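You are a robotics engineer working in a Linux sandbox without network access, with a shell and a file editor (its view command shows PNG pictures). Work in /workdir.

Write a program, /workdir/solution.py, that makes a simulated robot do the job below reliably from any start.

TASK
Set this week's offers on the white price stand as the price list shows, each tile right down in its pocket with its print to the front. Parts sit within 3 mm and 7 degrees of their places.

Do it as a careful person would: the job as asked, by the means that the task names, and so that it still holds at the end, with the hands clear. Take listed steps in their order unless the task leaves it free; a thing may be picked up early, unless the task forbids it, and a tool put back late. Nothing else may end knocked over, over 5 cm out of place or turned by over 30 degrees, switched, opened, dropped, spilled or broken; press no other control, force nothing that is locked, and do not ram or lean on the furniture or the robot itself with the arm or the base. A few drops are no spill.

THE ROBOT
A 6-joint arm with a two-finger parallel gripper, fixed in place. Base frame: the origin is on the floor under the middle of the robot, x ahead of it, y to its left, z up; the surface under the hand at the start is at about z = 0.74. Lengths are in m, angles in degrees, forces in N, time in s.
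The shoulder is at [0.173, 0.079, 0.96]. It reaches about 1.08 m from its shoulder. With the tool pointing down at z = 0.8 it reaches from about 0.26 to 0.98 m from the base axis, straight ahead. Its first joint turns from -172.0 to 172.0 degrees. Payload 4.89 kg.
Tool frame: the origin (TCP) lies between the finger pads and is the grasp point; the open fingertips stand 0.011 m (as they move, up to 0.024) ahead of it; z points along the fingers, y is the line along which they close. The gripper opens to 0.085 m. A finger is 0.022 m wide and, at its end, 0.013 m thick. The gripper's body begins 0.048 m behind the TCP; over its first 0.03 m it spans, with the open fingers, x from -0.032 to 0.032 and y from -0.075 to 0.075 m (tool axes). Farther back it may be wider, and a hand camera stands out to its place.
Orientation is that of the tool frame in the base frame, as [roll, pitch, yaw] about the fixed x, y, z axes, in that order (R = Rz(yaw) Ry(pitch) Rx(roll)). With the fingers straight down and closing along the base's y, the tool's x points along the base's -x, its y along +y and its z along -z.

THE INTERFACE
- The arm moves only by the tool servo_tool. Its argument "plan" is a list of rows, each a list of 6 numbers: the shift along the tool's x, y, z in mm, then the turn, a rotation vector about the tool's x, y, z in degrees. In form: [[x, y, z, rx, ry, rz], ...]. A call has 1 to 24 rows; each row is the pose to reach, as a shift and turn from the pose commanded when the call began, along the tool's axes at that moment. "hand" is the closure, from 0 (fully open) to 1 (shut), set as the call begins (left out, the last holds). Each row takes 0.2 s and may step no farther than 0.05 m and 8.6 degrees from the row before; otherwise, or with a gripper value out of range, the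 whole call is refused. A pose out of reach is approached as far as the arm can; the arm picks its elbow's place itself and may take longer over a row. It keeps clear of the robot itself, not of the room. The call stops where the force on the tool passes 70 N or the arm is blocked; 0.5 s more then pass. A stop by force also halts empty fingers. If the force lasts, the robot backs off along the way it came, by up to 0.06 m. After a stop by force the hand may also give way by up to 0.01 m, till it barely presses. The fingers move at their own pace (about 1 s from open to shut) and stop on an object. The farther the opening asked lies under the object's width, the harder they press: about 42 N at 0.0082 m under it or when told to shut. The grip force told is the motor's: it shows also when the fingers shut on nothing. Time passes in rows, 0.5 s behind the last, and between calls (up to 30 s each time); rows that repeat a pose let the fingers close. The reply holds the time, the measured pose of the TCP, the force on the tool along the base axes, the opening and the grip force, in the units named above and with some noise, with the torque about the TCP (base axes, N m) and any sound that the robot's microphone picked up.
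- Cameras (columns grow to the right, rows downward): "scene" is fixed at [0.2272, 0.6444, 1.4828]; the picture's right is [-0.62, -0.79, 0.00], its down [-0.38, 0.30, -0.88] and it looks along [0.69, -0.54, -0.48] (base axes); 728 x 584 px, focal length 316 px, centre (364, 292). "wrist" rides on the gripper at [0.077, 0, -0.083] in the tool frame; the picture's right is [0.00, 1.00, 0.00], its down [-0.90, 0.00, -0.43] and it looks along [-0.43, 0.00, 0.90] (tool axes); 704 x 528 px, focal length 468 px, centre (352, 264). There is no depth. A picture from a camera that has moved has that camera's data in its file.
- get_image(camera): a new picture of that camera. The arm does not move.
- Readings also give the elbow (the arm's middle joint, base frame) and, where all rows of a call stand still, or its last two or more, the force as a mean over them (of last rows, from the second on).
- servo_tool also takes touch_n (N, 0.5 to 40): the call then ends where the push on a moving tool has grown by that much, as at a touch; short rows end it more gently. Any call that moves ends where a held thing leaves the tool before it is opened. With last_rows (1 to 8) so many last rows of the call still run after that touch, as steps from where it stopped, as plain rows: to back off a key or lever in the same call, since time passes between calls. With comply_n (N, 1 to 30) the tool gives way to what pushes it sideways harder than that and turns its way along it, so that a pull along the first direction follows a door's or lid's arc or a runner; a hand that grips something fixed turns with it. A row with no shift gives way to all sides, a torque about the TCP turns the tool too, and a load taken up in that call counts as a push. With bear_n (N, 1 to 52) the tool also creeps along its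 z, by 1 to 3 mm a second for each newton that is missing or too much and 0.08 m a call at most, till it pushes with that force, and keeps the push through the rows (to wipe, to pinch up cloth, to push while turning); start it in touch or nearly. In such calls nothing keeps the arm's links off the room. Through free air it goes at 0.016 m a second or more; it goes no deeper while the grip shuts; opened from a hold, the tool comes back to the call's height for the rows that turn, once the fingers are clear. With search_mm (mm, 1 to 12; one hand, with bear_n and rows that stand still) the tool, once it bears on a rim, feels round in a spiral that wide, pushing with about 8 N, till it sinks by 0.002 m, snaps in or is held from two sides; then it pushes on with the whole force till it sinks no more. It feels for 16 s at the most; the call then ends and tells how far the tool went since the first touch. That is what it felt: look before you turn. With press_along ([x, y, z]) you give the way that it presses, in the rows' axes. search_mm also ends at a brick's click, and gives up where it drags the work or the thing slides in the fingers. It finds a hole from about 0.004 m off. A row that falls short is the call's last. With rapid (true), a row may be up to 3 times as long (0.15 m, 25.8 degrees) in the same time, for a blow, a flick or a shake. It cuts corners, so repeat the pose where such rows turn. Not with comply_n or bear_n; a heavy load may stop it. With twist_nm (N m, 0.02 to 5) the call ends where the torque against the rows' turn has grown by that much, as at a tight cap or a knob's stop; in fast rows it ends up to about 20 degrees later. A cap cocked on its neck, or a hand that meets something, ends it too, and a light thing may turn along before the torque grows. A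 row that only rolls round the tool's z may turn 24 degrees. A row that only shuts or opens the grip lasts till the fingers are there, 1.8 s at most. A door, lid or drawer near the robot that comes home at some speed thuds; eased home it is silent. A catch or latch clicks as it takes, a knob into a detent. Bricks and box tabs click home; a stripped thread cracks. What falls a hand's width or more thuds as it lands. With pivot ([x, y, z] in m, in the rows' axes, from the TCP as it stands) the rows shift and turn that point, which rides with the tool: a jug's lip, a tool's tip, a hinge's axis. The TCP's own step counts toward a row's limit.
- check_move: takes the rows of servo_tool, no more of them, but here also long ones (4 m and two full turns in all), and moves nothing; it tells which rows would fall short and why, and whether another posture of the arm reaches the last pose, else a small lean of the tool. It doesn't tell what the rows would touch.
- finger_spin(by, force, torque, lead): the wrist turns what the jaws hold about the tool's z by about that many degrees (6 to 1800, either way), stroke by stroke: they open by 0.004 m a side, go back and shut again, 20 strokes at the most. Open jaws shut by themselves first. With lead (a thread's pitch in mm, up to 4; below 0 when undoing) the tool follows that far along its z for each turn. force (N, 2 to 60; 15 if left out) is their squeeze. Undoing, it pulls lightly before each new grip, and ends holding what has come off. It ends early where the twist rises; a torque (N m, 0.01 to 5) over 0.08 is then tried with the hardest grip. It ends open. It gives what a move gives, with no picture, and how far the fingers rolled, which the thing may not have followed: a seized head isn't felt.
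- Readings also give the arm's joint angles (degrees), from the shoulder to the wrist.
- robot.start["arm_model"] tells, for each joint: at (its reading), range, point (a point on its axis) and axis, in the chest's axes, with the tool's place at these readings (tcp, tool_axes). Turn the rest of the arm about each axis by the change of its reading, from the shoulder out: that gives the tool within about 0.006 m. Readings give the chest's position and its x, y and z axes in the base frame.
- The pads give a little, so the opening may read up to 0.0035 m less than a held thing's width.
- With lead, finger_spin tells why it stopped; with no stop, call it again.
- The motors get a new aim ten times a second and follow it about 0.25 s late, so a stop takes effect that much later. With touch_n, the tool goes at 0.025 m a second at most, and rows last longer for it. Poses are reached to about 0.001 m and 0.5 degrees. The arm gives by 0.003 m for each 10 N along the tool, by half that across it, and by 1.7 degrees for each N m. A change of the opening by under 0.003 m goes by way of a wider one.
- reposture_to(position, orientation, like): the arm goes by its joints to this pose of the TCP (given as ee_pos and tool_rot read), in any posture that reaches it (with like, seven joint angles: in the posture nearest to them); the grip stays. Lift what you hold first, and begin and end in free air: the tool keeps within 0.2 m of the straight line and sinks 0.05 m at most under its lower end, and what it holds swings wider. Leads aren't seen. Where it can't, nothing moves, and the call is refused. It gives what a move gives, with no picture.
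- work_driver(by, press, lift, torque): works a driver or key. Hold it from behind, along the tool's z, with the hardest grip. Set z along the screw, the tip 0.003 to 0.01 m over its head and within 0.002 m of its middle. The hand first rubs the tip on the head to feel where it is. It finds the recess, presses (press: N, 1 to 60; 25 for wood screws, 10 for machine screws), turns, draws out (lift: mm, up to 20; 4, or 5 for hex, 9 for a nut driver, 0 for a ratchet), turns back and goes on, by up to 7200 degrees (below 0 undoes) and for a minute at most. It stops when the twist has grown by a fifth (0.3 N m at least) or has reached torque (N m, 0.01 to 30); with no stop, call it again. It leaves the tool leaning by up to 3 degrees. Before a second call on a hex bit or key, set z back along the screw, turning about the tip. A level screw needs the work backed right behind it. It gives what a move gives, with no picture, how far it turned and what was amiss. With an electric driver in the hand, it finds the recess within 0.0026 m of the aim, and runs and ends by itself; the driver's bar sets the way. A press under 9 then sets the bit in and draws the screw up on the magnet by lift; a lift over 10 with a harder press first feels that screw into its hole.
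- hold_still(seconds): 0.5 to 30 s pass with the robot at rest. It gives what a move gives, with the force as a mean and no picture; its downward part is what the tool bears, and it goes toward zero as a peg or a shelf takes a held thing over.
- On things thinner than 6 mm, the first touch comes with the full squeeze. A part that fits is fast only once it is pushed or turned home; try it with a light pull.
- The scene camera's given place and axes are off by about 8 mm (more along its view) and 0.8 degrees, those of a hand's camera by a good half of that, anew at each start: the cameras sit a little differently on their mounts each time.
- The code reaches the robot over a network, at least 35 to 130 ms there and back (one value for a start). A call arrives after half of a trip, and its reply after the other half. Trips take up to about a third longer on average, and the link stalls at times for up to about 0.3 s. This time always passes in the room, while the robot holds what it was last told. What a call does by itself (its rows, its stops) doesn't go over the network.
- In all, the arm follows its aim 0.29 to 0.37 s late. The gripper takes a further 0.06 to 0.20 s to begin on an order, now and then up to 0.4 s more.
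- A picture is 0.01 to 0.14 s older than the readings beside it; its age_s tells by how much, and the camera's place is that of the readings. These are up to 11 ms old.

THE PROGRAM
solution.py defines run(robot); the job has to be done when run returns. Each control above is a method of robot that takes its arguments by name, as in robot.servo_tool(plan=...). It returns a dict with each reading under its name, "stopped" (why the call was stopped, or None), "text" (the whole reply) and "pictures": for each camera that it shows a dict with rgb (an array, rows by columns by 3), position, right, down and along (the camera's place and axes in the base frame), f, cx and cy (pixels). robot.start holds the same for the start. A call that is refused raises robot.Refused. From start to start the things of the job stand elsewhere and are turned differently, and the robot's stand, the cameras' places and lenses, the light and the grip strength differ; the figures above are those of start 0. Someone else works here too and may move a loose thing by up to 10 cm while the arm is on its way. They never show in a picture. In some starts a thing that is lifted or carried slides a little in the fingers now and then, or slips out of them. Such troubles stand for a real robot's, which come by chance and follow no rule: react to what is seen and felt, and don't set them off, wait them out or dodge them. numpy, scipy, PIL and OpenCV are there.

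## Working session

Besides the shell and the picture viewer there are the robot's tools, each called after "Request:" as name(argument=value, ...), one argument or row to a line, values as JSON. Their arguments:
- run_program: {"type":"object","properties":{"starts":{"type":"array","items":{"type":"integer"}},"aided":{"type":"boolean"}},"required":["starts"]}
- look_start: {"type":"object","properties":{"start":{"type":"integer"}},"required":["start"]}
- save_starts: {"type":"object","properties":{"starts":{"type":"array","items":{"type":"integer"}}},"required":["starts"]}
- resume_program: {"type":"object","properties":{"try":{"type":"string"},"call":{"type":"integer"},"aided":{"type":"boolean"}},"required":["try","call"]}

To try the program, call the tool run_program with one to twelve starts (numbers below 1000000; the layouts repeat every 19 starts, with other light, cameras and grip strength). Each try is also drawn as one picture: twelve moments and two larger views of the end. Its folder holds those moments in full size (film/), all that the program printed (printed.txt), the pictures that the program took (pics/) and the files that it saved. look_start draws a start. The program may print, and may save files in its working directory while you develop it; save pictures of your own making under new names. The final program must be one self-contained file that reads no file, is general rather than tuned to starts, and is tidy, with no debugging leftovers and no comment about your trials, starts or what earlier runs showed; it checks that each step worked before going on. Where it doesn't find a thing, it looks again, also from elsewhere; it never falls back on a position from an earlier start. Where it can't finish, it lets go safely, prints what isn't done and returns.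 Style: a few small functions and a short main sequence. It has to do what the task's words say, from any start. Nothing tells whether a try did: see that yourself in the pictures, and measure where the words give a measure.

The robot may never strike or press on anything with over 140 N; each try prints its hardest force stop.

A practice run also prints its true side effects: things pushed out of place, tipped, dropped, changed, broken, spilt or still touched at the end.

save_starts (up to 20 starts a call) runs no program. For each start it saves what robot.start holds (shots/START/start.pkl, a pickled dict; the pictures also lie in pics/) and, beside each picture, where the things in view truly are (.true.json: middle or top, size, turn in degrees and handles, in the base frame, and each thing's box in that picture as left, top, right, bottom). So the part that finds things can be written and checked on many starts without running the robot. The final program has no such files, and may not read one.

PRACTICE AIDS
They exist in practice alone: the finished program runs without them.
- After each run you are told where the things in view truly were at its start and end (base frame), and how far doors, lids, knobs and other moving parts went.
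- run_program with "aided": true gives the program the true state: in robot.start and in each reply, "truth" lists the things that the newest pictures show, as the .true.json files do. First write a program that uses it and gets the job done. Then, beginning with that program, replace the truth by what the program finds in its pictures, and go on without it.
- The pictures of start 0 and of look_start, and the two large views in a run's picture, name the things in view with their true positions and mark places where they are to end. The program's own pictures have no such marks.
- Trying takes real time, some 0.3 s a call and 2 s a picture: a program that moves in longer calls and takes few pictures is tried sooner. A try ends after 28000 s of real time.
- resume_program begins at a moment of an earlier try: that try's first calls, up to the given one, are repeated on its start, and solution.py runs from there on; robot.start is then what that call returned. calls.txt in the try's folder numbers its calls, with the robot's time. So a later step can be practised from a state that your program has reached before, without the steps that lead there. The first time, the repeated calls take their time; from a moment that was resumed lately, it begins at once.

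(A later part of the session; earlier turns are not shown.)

View /workdir/pics/m_scene_0.png

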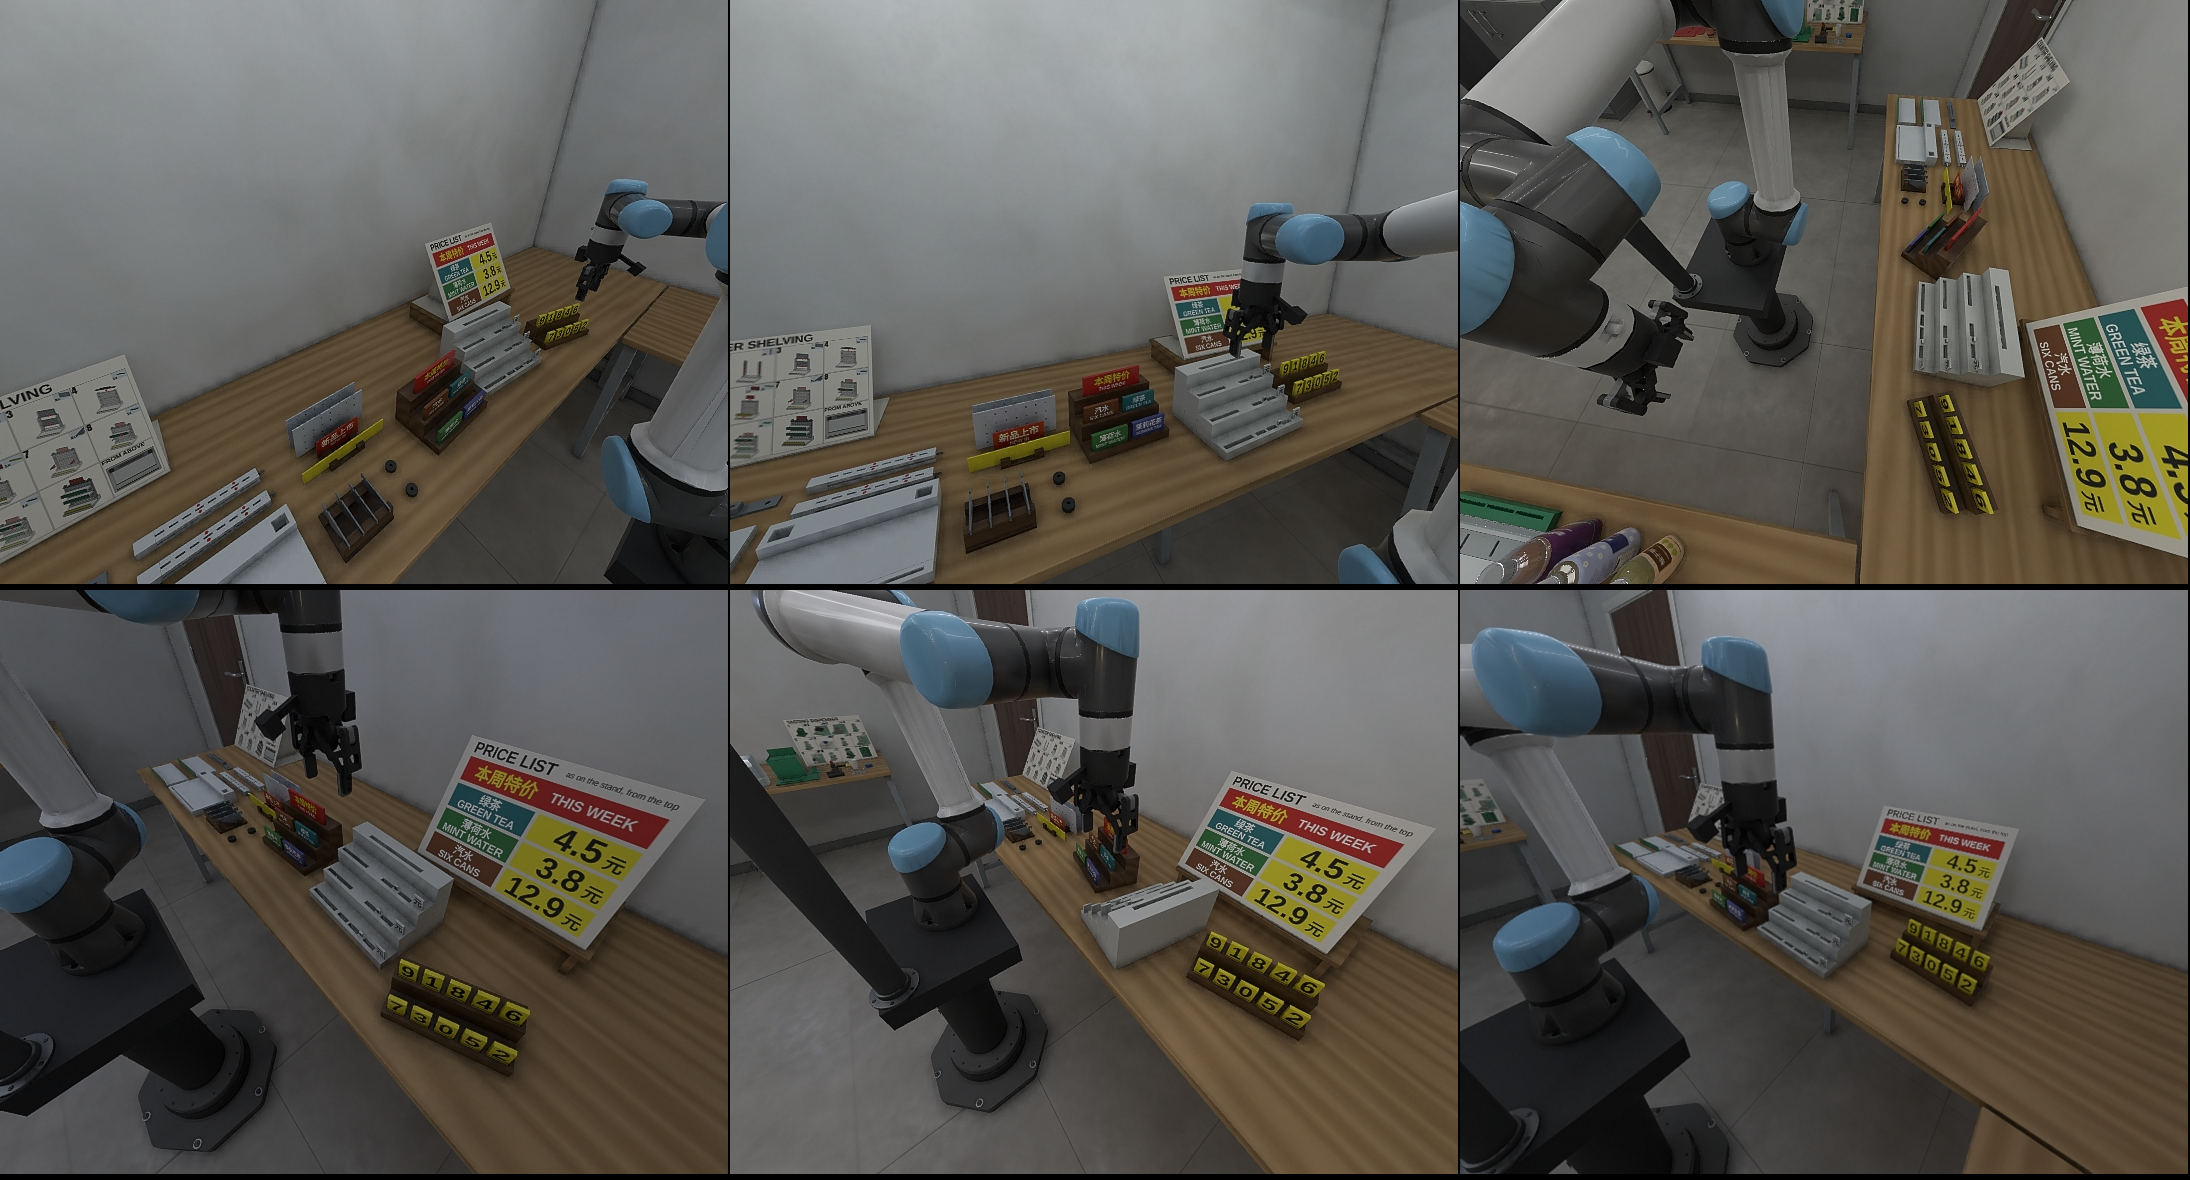

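View /workdir/pics/m_scene_6.png

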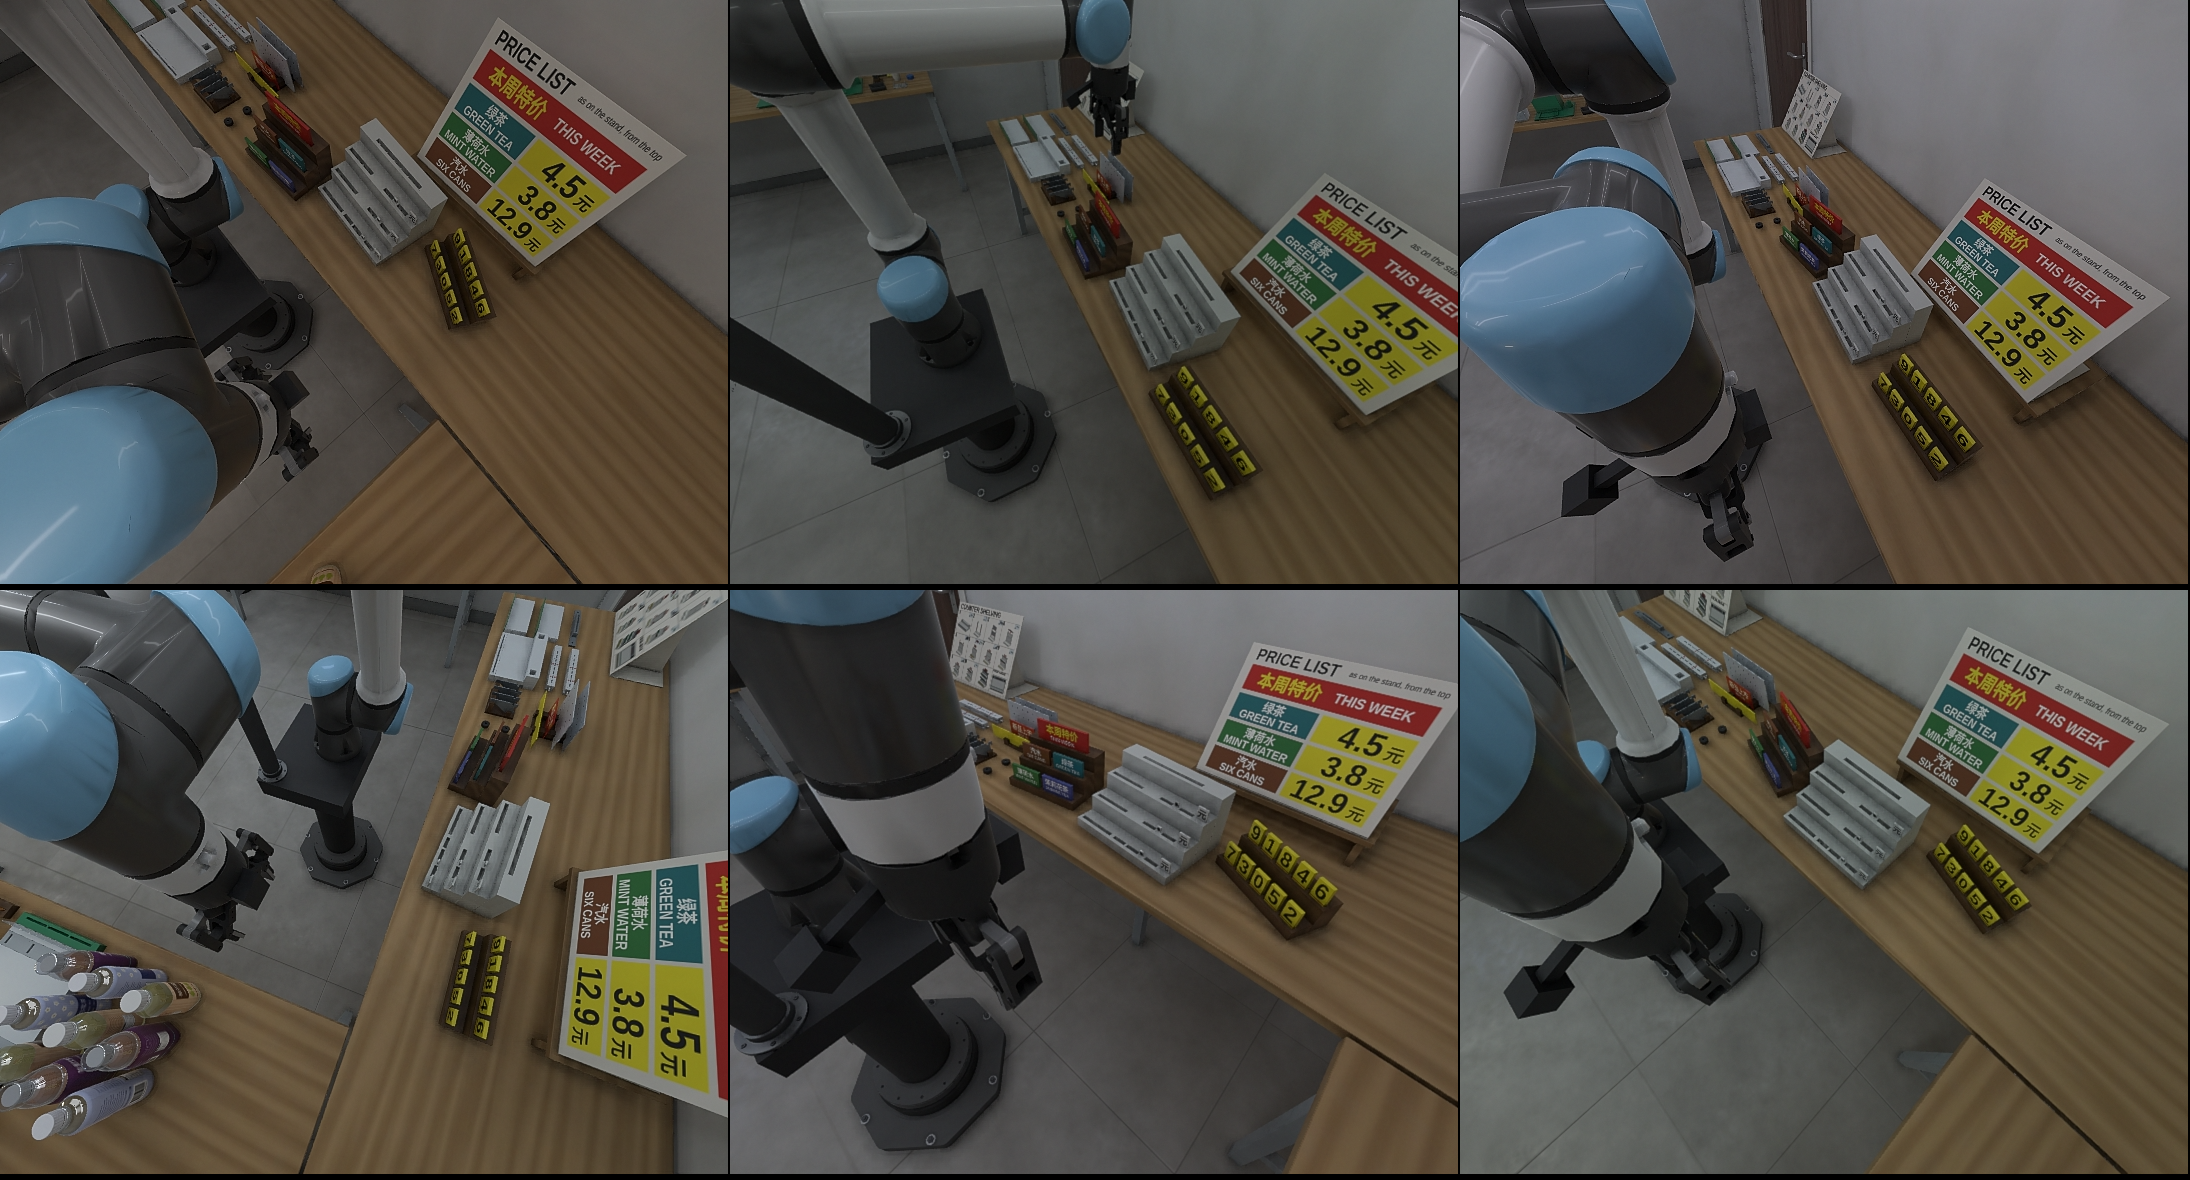

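View /workdir/pics/m_scene_12.png

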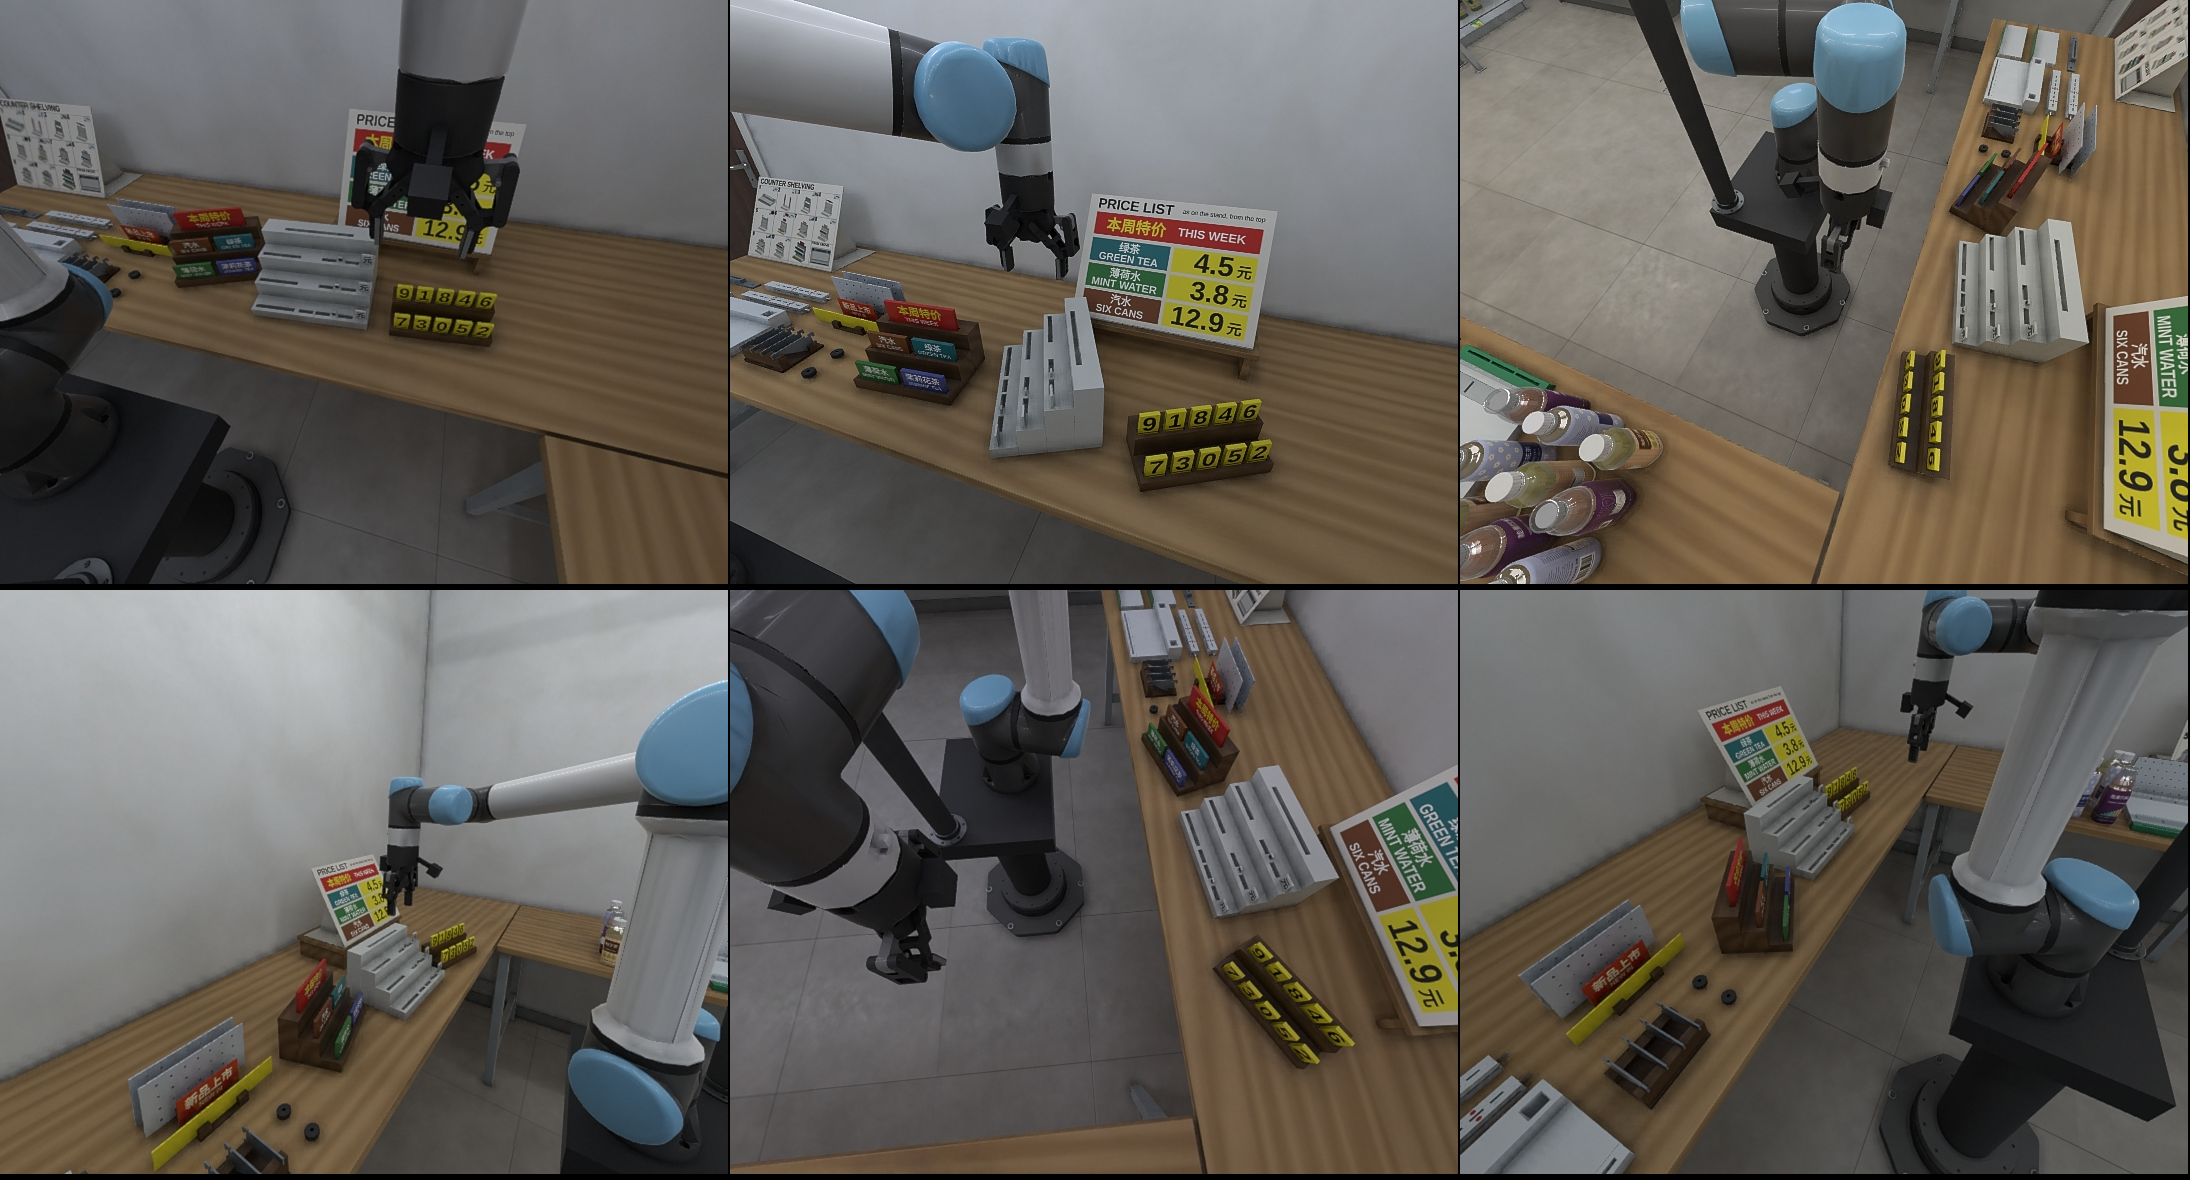

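View /workdir/pics/m_wrist_0.png

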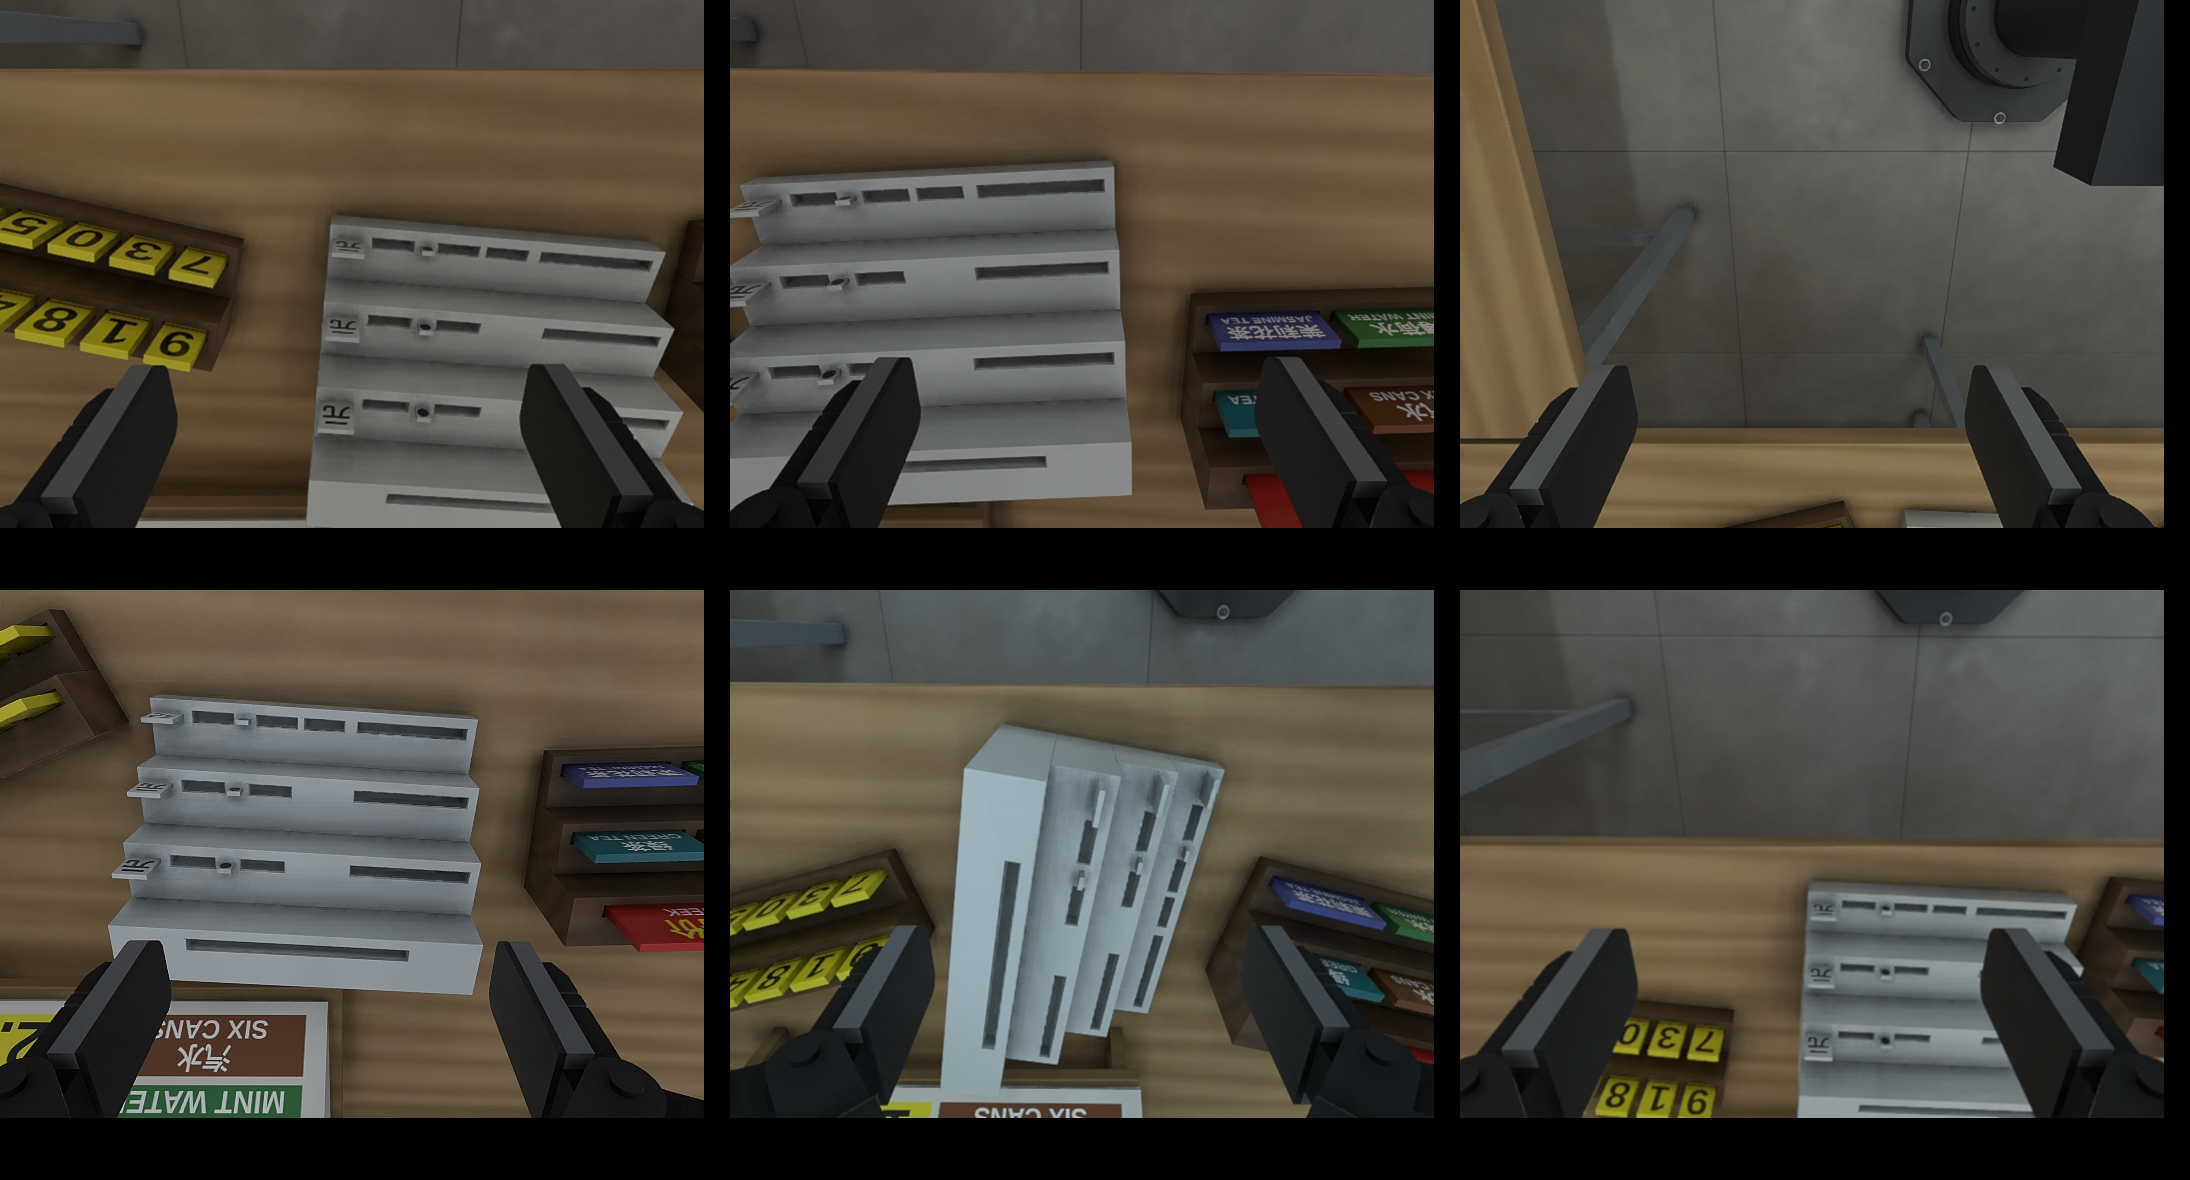

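Request:
look_start(
  start=4,
)

```text
clock: 0.0
ee_pos: [0.3346, -0.3074, 1.0752]
tool_rot: [-179.9, 0.0, -179.9]
force: [-0.5, -0.1, -0.5]
ft_torque: [-0.01, -0.03, -0.02]
gripper_width: 0.0852
grasp_force: 0.2
joint angles: [-67.2, -13.4, 0.0, 111.6, 98.3, 90.0, -67.3]
elbow: [0.0304, 0.0916, 1.3735]
chest position: [-0.0, 0.0, 0.9599]
chest axes: [[1.0, 0.0004, 0.0], [-0.0004, 1.0, 0.0], [0.0, 0.0, 1.0]]
pictures: runs/002_start4/pics/000_scene.png, runs/002_start4/pics/000_wrist.png
```

Request:
look_start(
  start=13,
)

```text
clock: 0.0
ee_pos: [0.5266, -0.2381, 1.0617]
tool_rot: [-179.9, 0.0, -179.9]
force: [0.2, 0.3, 0.1]
ft_torque: [0.01, 0.0, 0.0]
gripper_width: 0.0857
grasp_force: 0.0
joint angles: [-41.9, 3.0, 0.0, 98.8, 101.9, 90.1, -41.9]
elbow: [0.0838, -0.0121, 1.3831]
chest position: [0.0002, 0.0001, 0.9601]
chest axes: [[1.0, 0.0004, 0.0], [-0.0004, 1.0, 0.0], [0.0, 0.0, 1.0]]
pictures: runs/003_start13/pics/000_scene.png, runs/003_start13/pics/000_wrist.png
```

View /workdir/runs/003_start13/pics/000_scene.png

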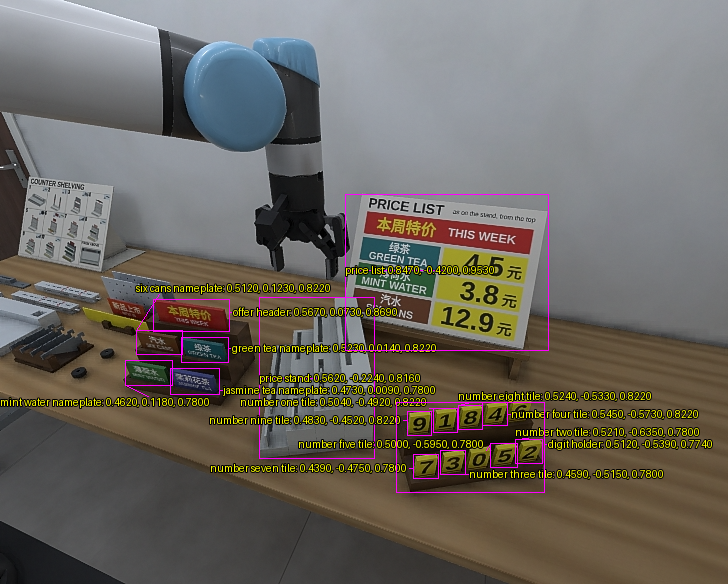

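```bash
cd /workdir; python3 -c "
from PIL import Image
im=Image.open('shots/3/pics/000_wrist.png').crop((90,80,500,420)).resize((1640,1360),Image.BICUBIC); im.save('pics/a.png')
"; cat shots/3/pics/000_wrist.json; python3 - <<'E'
import json
for s in range(19):
    t=json.load(open(f'/workdir/shots/{s}/pics/000_scene.true.json'))['things']
    t2=json.load(open(f'/workdir/shots/{s}/pics/000_wrist.true.json'))['things']
    d={x['name']:x for x in t+t2}
    print(s,[ (d[n]['centre'][:2],d[n]['yaw']) for n in ('price stand','number zero tile','number eight tile','offer header') if n in d], set(k for x in d.values() for k in x))
E
```

```text
{"position": [0.4177, -0.2438, 1.1848], "right": [-0.0007, 1.0, -0.0004], "down": [0.9027, 0.0009, 0.4303], "along": [0.4303, -0.0001, -0.9027], "f": 467.6, "cx": 352.0, "cy": 264.0, "age_s": 0.118}0 [([0.628, -0.218], -95.0), ([0.522, -0.546], -104.0), ([0.57, -0.558], -104.0), ([0.628, 0.082], -87.0)] {'tilt', 'yaw', 'foot_top_z', 'box', 'name', 'centre', 'size'}
1 [([0.621, -0.166], -87.0), ([0.672, -0.502], -88.0), ([0.744, 0.165], -88.0)] {'tilt', 'yaw', 'foot_top_z', 'box', 'name', 'centre', 'size'}
2 [([0.72, -0.179], -94.0), ([0.69, -0.484], -72.0), ([0.734, 0.108], -126.0)] {'tilt', 'yaw', 'foot_top_z', 'box', 'name', 'centre', 'size'}
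3 [([0.574, -0.275], -93.0), ([0.501, -0.565], -68.0), ([0.625, 0.065], -88.0)] {'tilt', 'yaw', 'foot_top_z', 'box', 'name', 'centre', 'size'}
4 [([0.488, -0.306], 170.0), ([0.497, -0.601], -74.0), ([0.545, -0.587], -74.0), ([0.598, -0.048], -105.0)] {'tilt', 'yaw', 'foot_top_z', 'box', 'name', 'centre', 'size'}
5 [([0.596, -0.164], -93.0), ([0.722, -0.519], -98.0), ([0.606, 0.129], -96.0)] {'tilt', 'yaw', 'foot_top_z', 'box', 'name', 'centre', 'size'}
6 [([0.54, -0.176], -95.0), ([0.569, -0.488], -118.0), ([0.487, 0.115], -86.0)] {'tilt', 'yaw', 'foot_top_z', 'box', 'name', 'centre', 'size'}
7 [([0.592, -0.113], -95.0), ([0.515, -0.409], -89.0), ([0.568, 0.196], -93.0)] {'tilt', 'yaw', 'foot_top_z', 'box', 'name', 'centre', 'size'}
8 [([0.584, -0.159], -93.0), ([0.561, -0.478], -87.0), ([0.61, 0.153], -80.0)] {'tilt', 'yaw', 'foot_top_z', 'box', 'name', 'centre', 'size'}
9 [([0.561, -0.222], -96.0), ([0.646, -0.549], -90.0), ([0.56, 0.096], -98.0)] {'tilt', 'yaw', 'foot_top_z', 'box', 'name', 'centre', 'size'}
10 [([0.674, -0.272], -96.0), ([0.707, -0.581], -116.0), ([0.719, 0.056], -83.0)] {'tilt', 'yaw', 'foot_top_z', 'box', 'name', 'centre', 'size'}
11 [([0.466, -0.332], -90.0), ([0.578, -0.655], -108.0), ([0.549, -0.043], -108.0)] {'tilt', 'yaw', 'foot_top_z', 'box', 'name', 'centre', 'size'}
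12 [([0.526, -0.268], -85.0), ([0.461, -0.587], -84.0), ([0.51, -0.582], -84.0), ([0.597, 0.049], -68.0)] {'tilt', 'yaw', 'foot_top_z', 'box', 'name', 'centre', 'size'}
13 [([0.562, -0.224], -155.0), ([0.524, -0.533], -63.0), ([0.567, 0.073], -84.0)] {'tilt', 'yaw', 'foot_top_z', 'box', 'name', 'centre', 'size'}
14 [([0.655, -0.169], -81.0), ([0.507, -0.502], -81.0), ([0.556, -0.494], -81.0), ([0.631, 0.141], -107.0)] {'tilt', 'yaw', 'foot_top_z', 'box', 'name', 'centre', 'size'}
15 [([0.636, -0.222], -92.0), ([0.583, -0.526], -105.0), ([0.722, 0.093], -72.0)] {'tilt', 'yaw', 'foot_top_z', 'box', 'name', 'centre', 'size'}
16 [([0.603, -0.276], -85.0), ([0.601, -0.604], -59.0), ([0.574, 0.064], -73.0)] {'tilt', 'yaw', 'foot_top_z', 'box', 'name', 'centre', 'size'}
17 [([0.673, -0.268], -89.0), ([0.644, -0.556], -94.0), ([0.694, -0.559], -94.0), ([0.648, 0.063], -60.0)] {'tilt', 'yaw', 'foot_top_z', 'box', 'name', 'centre', 'size'}
18 [([0.564, -0.167], -82.0), ([0.618, -0.5], -100.0), ([0.667, -0.509], -100.0), ([0.583, 0.145], -93.0)] {'tilt', 'yaw', 'foot_top_z', 'box', 'name', 'centre', 'size'}
```

View /workdir/pics/a.png

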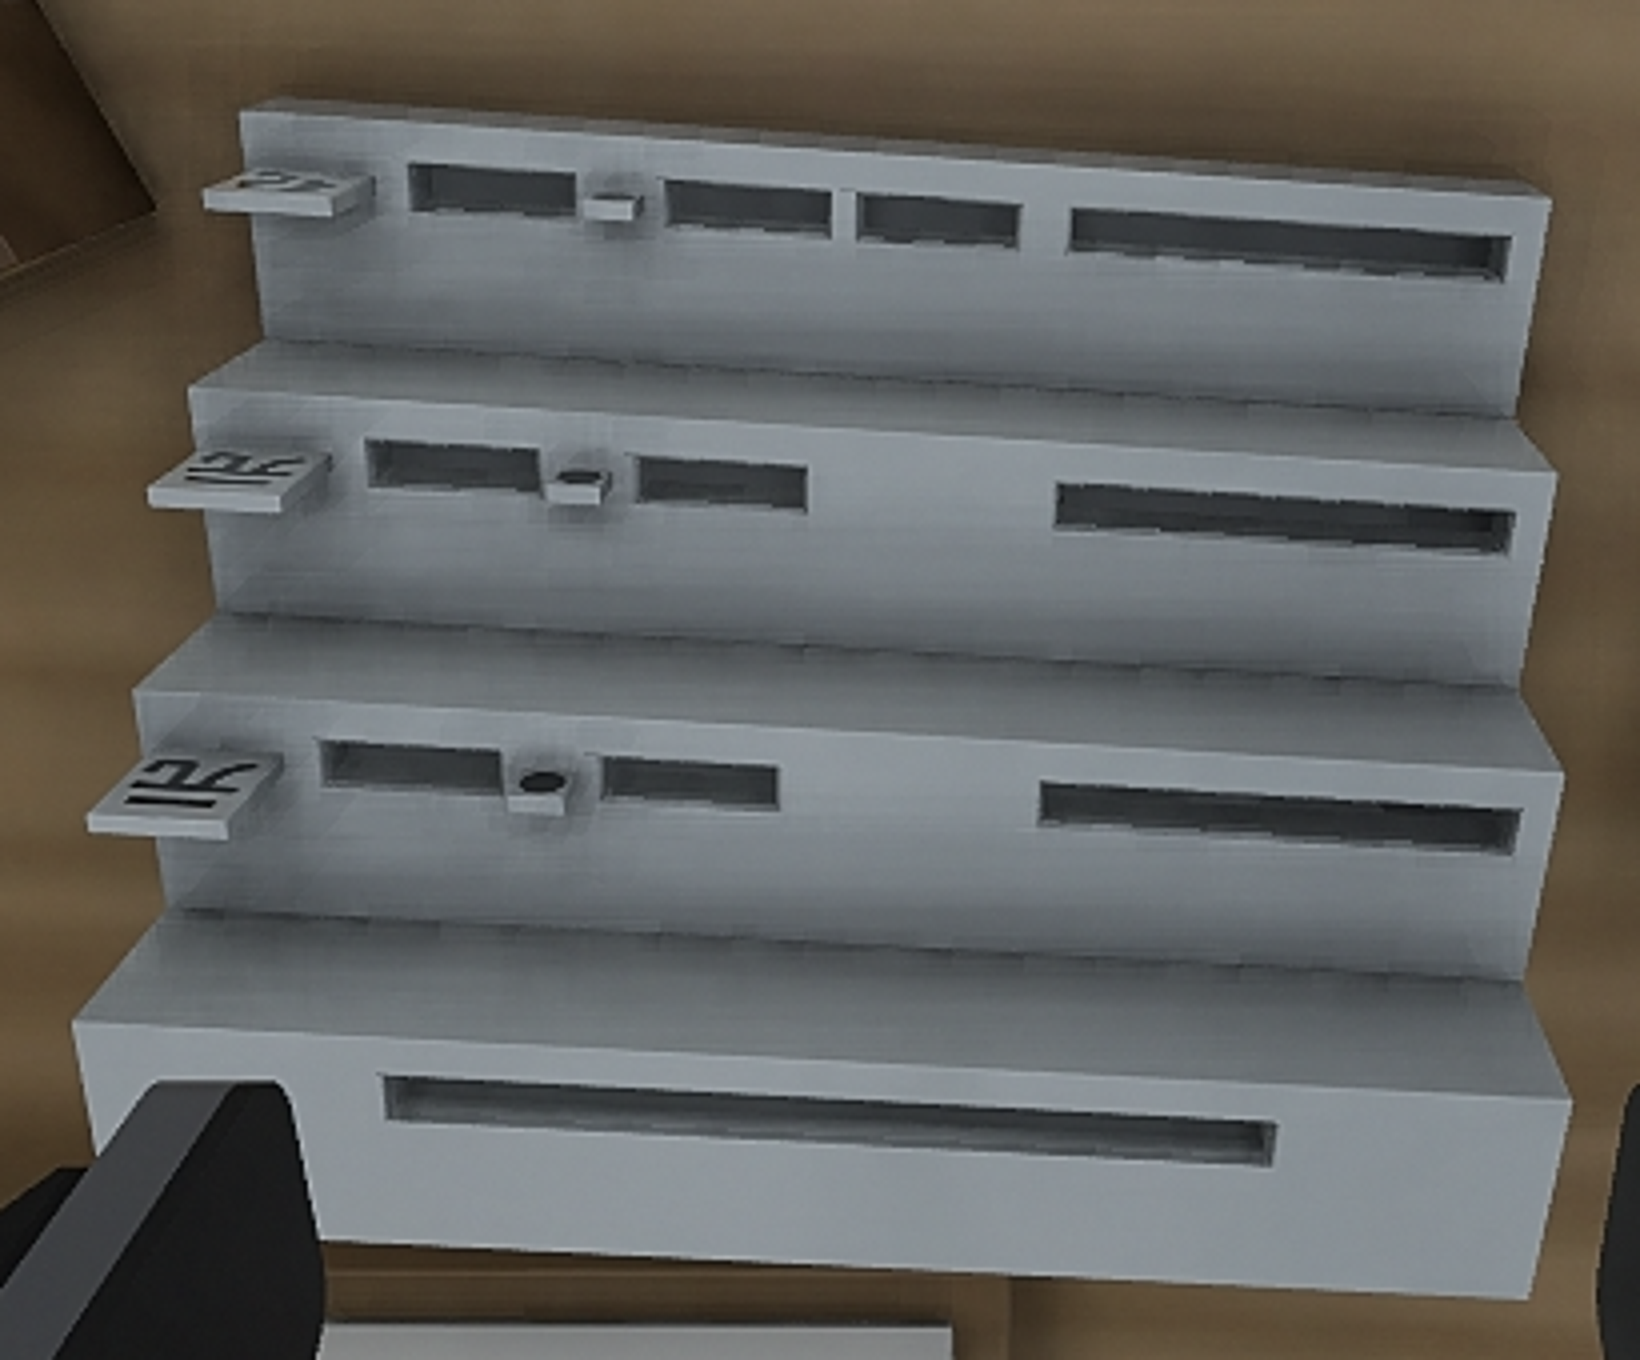

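```bash
cd /workdir; mkdir -p dev; cat > dev/base.py <<'E'
import pickle
import numpy as np
from scipy.spatial.transform import Rotation as Rot

CAM_P = np.array([0.077, 0, -0.083])
def pose_of(r):
    return np.array(r['ee_pos'], float), Rot.from_euler('xyz', r['tool_rot'], degrees=True).as_matrix()
def down(az, tilt=0):
    a = np.radians(az); x = np.array([np.cos(a), np.sin(a), 0]); z = np.array([0, 0, -1.])
    R = np.column_stack([x, np.cross(z, x), z])
    return R @ Rot.from_euler('y', -tilt, degrees=True).as_matrix()
class Arm:
    def __init__(s, robot):
        s.robot = robot; s.r = robot.start; s.log = []
    def go(s, p, R, step=0.04, **kw):
        for _ in range(4):
            p0, R0 = pose_of(s.r)
            d = R0.T @ (np.array(p) - p0); w = Rot.from_matrix(R0.T @ R).as_rotvec(degrees=True)
            n = int(max(1, np.ceil(np.linalg.norm(d) / step), np.ceil(np.linalg.norm(w) / 8)))
            rows = [list(np.r_[d * 1000, w] * k / n) for k in range(1, min(n, 24) + 1)]
            s.r = s.robot.servo_tool(plan=rows, **kw)
            if n <= 24: break
        p1, R1 = pose_of(s.r)
        print('go', np.round(p, 4), 'err mm', np.round((p1 - p) * 1000, 2), np.round(Rot.from_matrix(R1.T @ R).as_rotvec(degrees=True), 2), s.r['stopped'], list(s.r.get('pictures', {})), s.r['joint angles'])
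        return s.r
    def snap(s, tag, cam='wrist'):
        r = s.robot.get_image(camera=cam)
        r['tag'] = tag
        s.log.append(r)
        return r
    def view(s, target, dist, az, tilt=0):
        R = down(az, tilt)
        c = np.array(target) - dist * (R @ [-0.4305, 0, 0.9026])
        s.go(c - R @ CAM_P, R)
    def save(s):
        pickle.dump(s.log, open('log.pkl', 'wb'))
E
cat dev/base.py > solution.py; cat >> solution.py <<'E'
def run(robot):
    a = Arm(robot)
    print(robot.start.get('truth'))
    S = np.array([0.628, -0.218, 0.83])
    for az, dist, tilt in [(180, .36, 0), (175, .27, 0), (130, .33, 0), (85, .33, 0), (85, .27, -20), (40, .33, 0), (175, .30, -22), (175, .33, 25), (220, .33, 0)]:
        a.view(S, dist, az, tilt); r = a.snap('stand')
    print(r['text']); print(a.r['text']); print({k: v for k, v in r.items() if k != 'pictures'})
    a.go([0.5, -0.3, 1.08], down(180))
    for az, dist, tilt in [(166, .3, 0), (166, .3, 25), (76, .3, 0), (120, .3, 0)]:
        a.view([0.557, -0.555, 0.81], dist, az, tilt); a.snap('digits')
    a.go([0.5, -0.3, 1.08], down(180))
    a.view([0.9, -0.4, 0.95], 0.5, 180, 35); a.snap('list')
    for az, dist, tilt in [(183, .3, 0), (183, .33, 25), (93, .3, 0), (135, .3, 0)]:
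        a.view([0.588, 0.08, 0.84], dist, az, tilt); a.snap('names')
    for h in (0.5, 0.7, 0.8, 0.85, 1.0):
        a.r = robot.servo_tool(plan=[[0] * 6], hand=h); print(h, a.r['gripper_width'], a.r['grasp_force'], a.r['clock'])
        a.snap('hand')
    a.save()
E
```

```text
(no output)
```

Request:
run_program(
  starts=[0],
  aided=true,
)

```text
start 0: the program ran to its end; ended at 51 s after 48 calls; force stops 0; side effects: none; picture: runs/004_start0/film.png
truly, at the start (base frame, m): price stand middle [0.628, -0.218, 0.816], turned -95.0 degrees; six cans nameplate middle [0.575, 0.134, 0.822], turned -87.0 degrees; number one tile middle [0.582, -0.515, 0.822], turned -104.0 degrees; number two tile middle [0.5, -0.633, 0.78], turned -104.0 degrees; number nine tile middle [0.593, -0.471, 0.822], turned -104.0 degrees; mint water nameplate middle [0.525, 0.131, 0.78], turned -87.0 degrees; number three tile middle [0.533, -0.502, 0.78], turned -104.0 degrees; number eight tile middle [0.57, -0.558, 0.822], turned -104.0 degrees; green tea nameplate middle [0.581, 0.024, 0.822], turned -87.0 degrees; number four tile middle [0.559, -0.602, 0.822], turned -104.0 degrees; number five tile middle [0.511, -0.59, 0.78], turned -104.0 degrees; offer header middle [0.628, 0.082, 0.869], turned -87.0 degrees; number seven tile middle [0.544, -0.459, 0.78], turned -104.0 degrees; number zero tile middle [0.522, -0.546, 0.78], turned -104.0 degrees; digit holder middle [0.557, -0.555, 0.774], turned -104.0 degrees; number six tile middle [0.548, -0.646, 0.822], turned -104.0 degrees
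truly, at the end (base frame, m): price stand middle [0.628, -0.218, 0.816], turned -95.0 degrees; six cans nameplate middle [0.575, 0.134, 0.822], turned -87.0 degrees; number one tile middle [0.582, -0.515, 0.822], turned -104.0 degrees; number two tile middle [0.5, -0.633, 0.78], turned -104.0 degrees; number nine tile middle [0.593, -0.471, 0.822], turned -104.0 degrees; mint water nameplate middle [0.525, 0.131, 0.78], turned -87.0 degrees; number three tile middle [0.533, -0.502, 0.78], turned -104.0 degrees; number eight tile middle [0.57, -0.558, 0.822], turned -104.0 degrees; green tea nameplate middle [0.581, 0.024, 0.822], turned -87.0 degrees; number four tile middle [0.559, -0.602, 0.822], turned -104.0 degrees; number five tile middle [0.511, -0.59, 0.78], turned -104.0 degrees; offer header middle [0.628, 0.082, 0.869], turned -87.0 degrees; name holder middle [0.589, 0.08, 0.795], turned -87.0 degrees; jasmine tea nameplate middle [0.531, 0.021, 0.78], turned -87.0 degrees; thumb nut middle [0.558, 0.305, 0.747], turned 90.0 degrees; thumb nut middle [0.488, 0.305, 0.747], turned 90.0 degrees
 {'name': 'number four tile', 'centre': [0.559, -0.602, 0.822], 'size': [0.034, 0.008, 0.056], 'yaw': -104.0, 'tilt': 0, 'foot_top_z': [0.794, 0.85]}, {'name': 'number five tile', 'centre': [0.511, -0.59, 0.78], 'size': [0.034, 0.008, 0.056], 'yaw': -104.0, 'tilt': 0, 'foot_top_z': [0.752, 0.808]}, {'name': 'offer header', 'centre': [0.628, 0.082, 0.869], 'size': [0.17, 0.008, 0.066], 'yaw': -87.0, 'tilt': 0, 'foot_top_z': [0.836, 0.902]}, {'name': 'number seven tile', 'centre': [0.544, -0.459, 0.78], 'size': [0.034, 0.008, 0.056], 'yaw': -104.0, 'tilt': 0, 'foot_top_z': [0.752, 0.808]}, {'name': 'price list', 'centre': [0.895, -0.412, 0.953], 'size': [0.42, 0.193,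 0.265], 'yaw': -90.0, 'tilt': 0, 'foot_top_z': [0.82, 1.085]}, {'name': 'jasmine tea nameplate', 'centre': [0.531, 0.021, 0.78], 'size': [0.096, 0.008, 0.056], 'yaw': -87.0, 'tilt': 0, 'foot_top_z': [0.752, 0.808]}, {'name': 'number zero tile', 'centre': [0.522, -0.546, 0.78], 'size': [0.034, 0.008, 0.056], 'yaw': -104.0, 'tilt': 0, 'foot_top_z': [0.752, 0.808]}], 'tag': 'stand'}
go [ 0.5  -0.3   1.08] err mm [ 1.4  0.6 -0.1] [ 0.1 -0.1 -0.2] None [] [-48.7, 4.0, 0.0, 95.1, 99.0, 90.0, -48.5]
go [ 0.5064 -0.5424  0.9978] err mm [ 0.9   1.78 -0.58] [0.1 0.2 0.5] None [] [-61.5, 29.2, 0.0, 74.4, 103.6, 89.8, -48.0]
go [ 0.4341 -0.5244  0.9581] err mm [-0.04 -0.53 -0.65] [-0.1 -0.2  0. ] None [] [-74.7, 17.3, 0.0, 105.2, 135.4, 68.6, -58.3]
go [ 0.5696 -0.5044  0.9978] err mm [-2.22 -0.3   1.12] [ 0.1  0.1 -0.4] None [] [-55.6, 31.1, 0.0, 71.1, 102.3, 90.0, 48.8]
go [ 0.5309 -0.5098  0.9978] err mm [ 1.67 -0.26  1.12] [ 0.2 -0.2  0.1] None [] [-58.4, 28.4, 0.0, 75.3, 103.5, 89.8, 1.5]
go [ 0.5  -0.3   1.08] err mm [-2.9  0.3 -1. ] [-0.5  0.   0.3] None [] [-48.9, 3.4, 0.0, 96.1, 99.8, 90.4, -49.2]
go [ 0.5755 -0.4     1.1724] err mm [ 2.8 -1.3 -1.7] [ 0.31 -0.2  -0.41] None [] [-60.6, 7.1, 0.0, 89.3, 115.0, 60.0, -55.3]
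go [0.5359 0.0773 1.0278] err mm [ 0.88  0.43 -3.58] [-0.4  0.1 -0.1] None [] [-6.7, -1.3, 0.0, 109.0, 107.8, 90.4, -9.6]
go [0.4384 0.0722 1.0072] err mm [-0.63  0.04  1.87] [ 0.47  0.1  -0.27] None [] [-15.0, -29.1, 0.0, 140.6, 135.4, 82.0, -16.2]
go [0.5853 0.1321 1.0278] err mm [-0.47  2.12 -0.08] [0.  0.4 0.1] None [] [0.2, 6.7, 0.0, 100.0, 106.7, 90.4, 87.1]
go [0.5511 0.1169 1.0278] err mm [ 0.28 -4.38 -0.58] [ 0.3  0.1 -0.2] None [] [-2.6, 1.4, 0.0, 105.9, 107.5, 89.9, 42.6]
0.5 0.043 0.0 45.9
0.7 0.0258 0.2 47.2
0.8 0.0167 0.0 48.6
0.85 0.0132 0.0 50.1
1.0 0.0001 31.8 51.4
```

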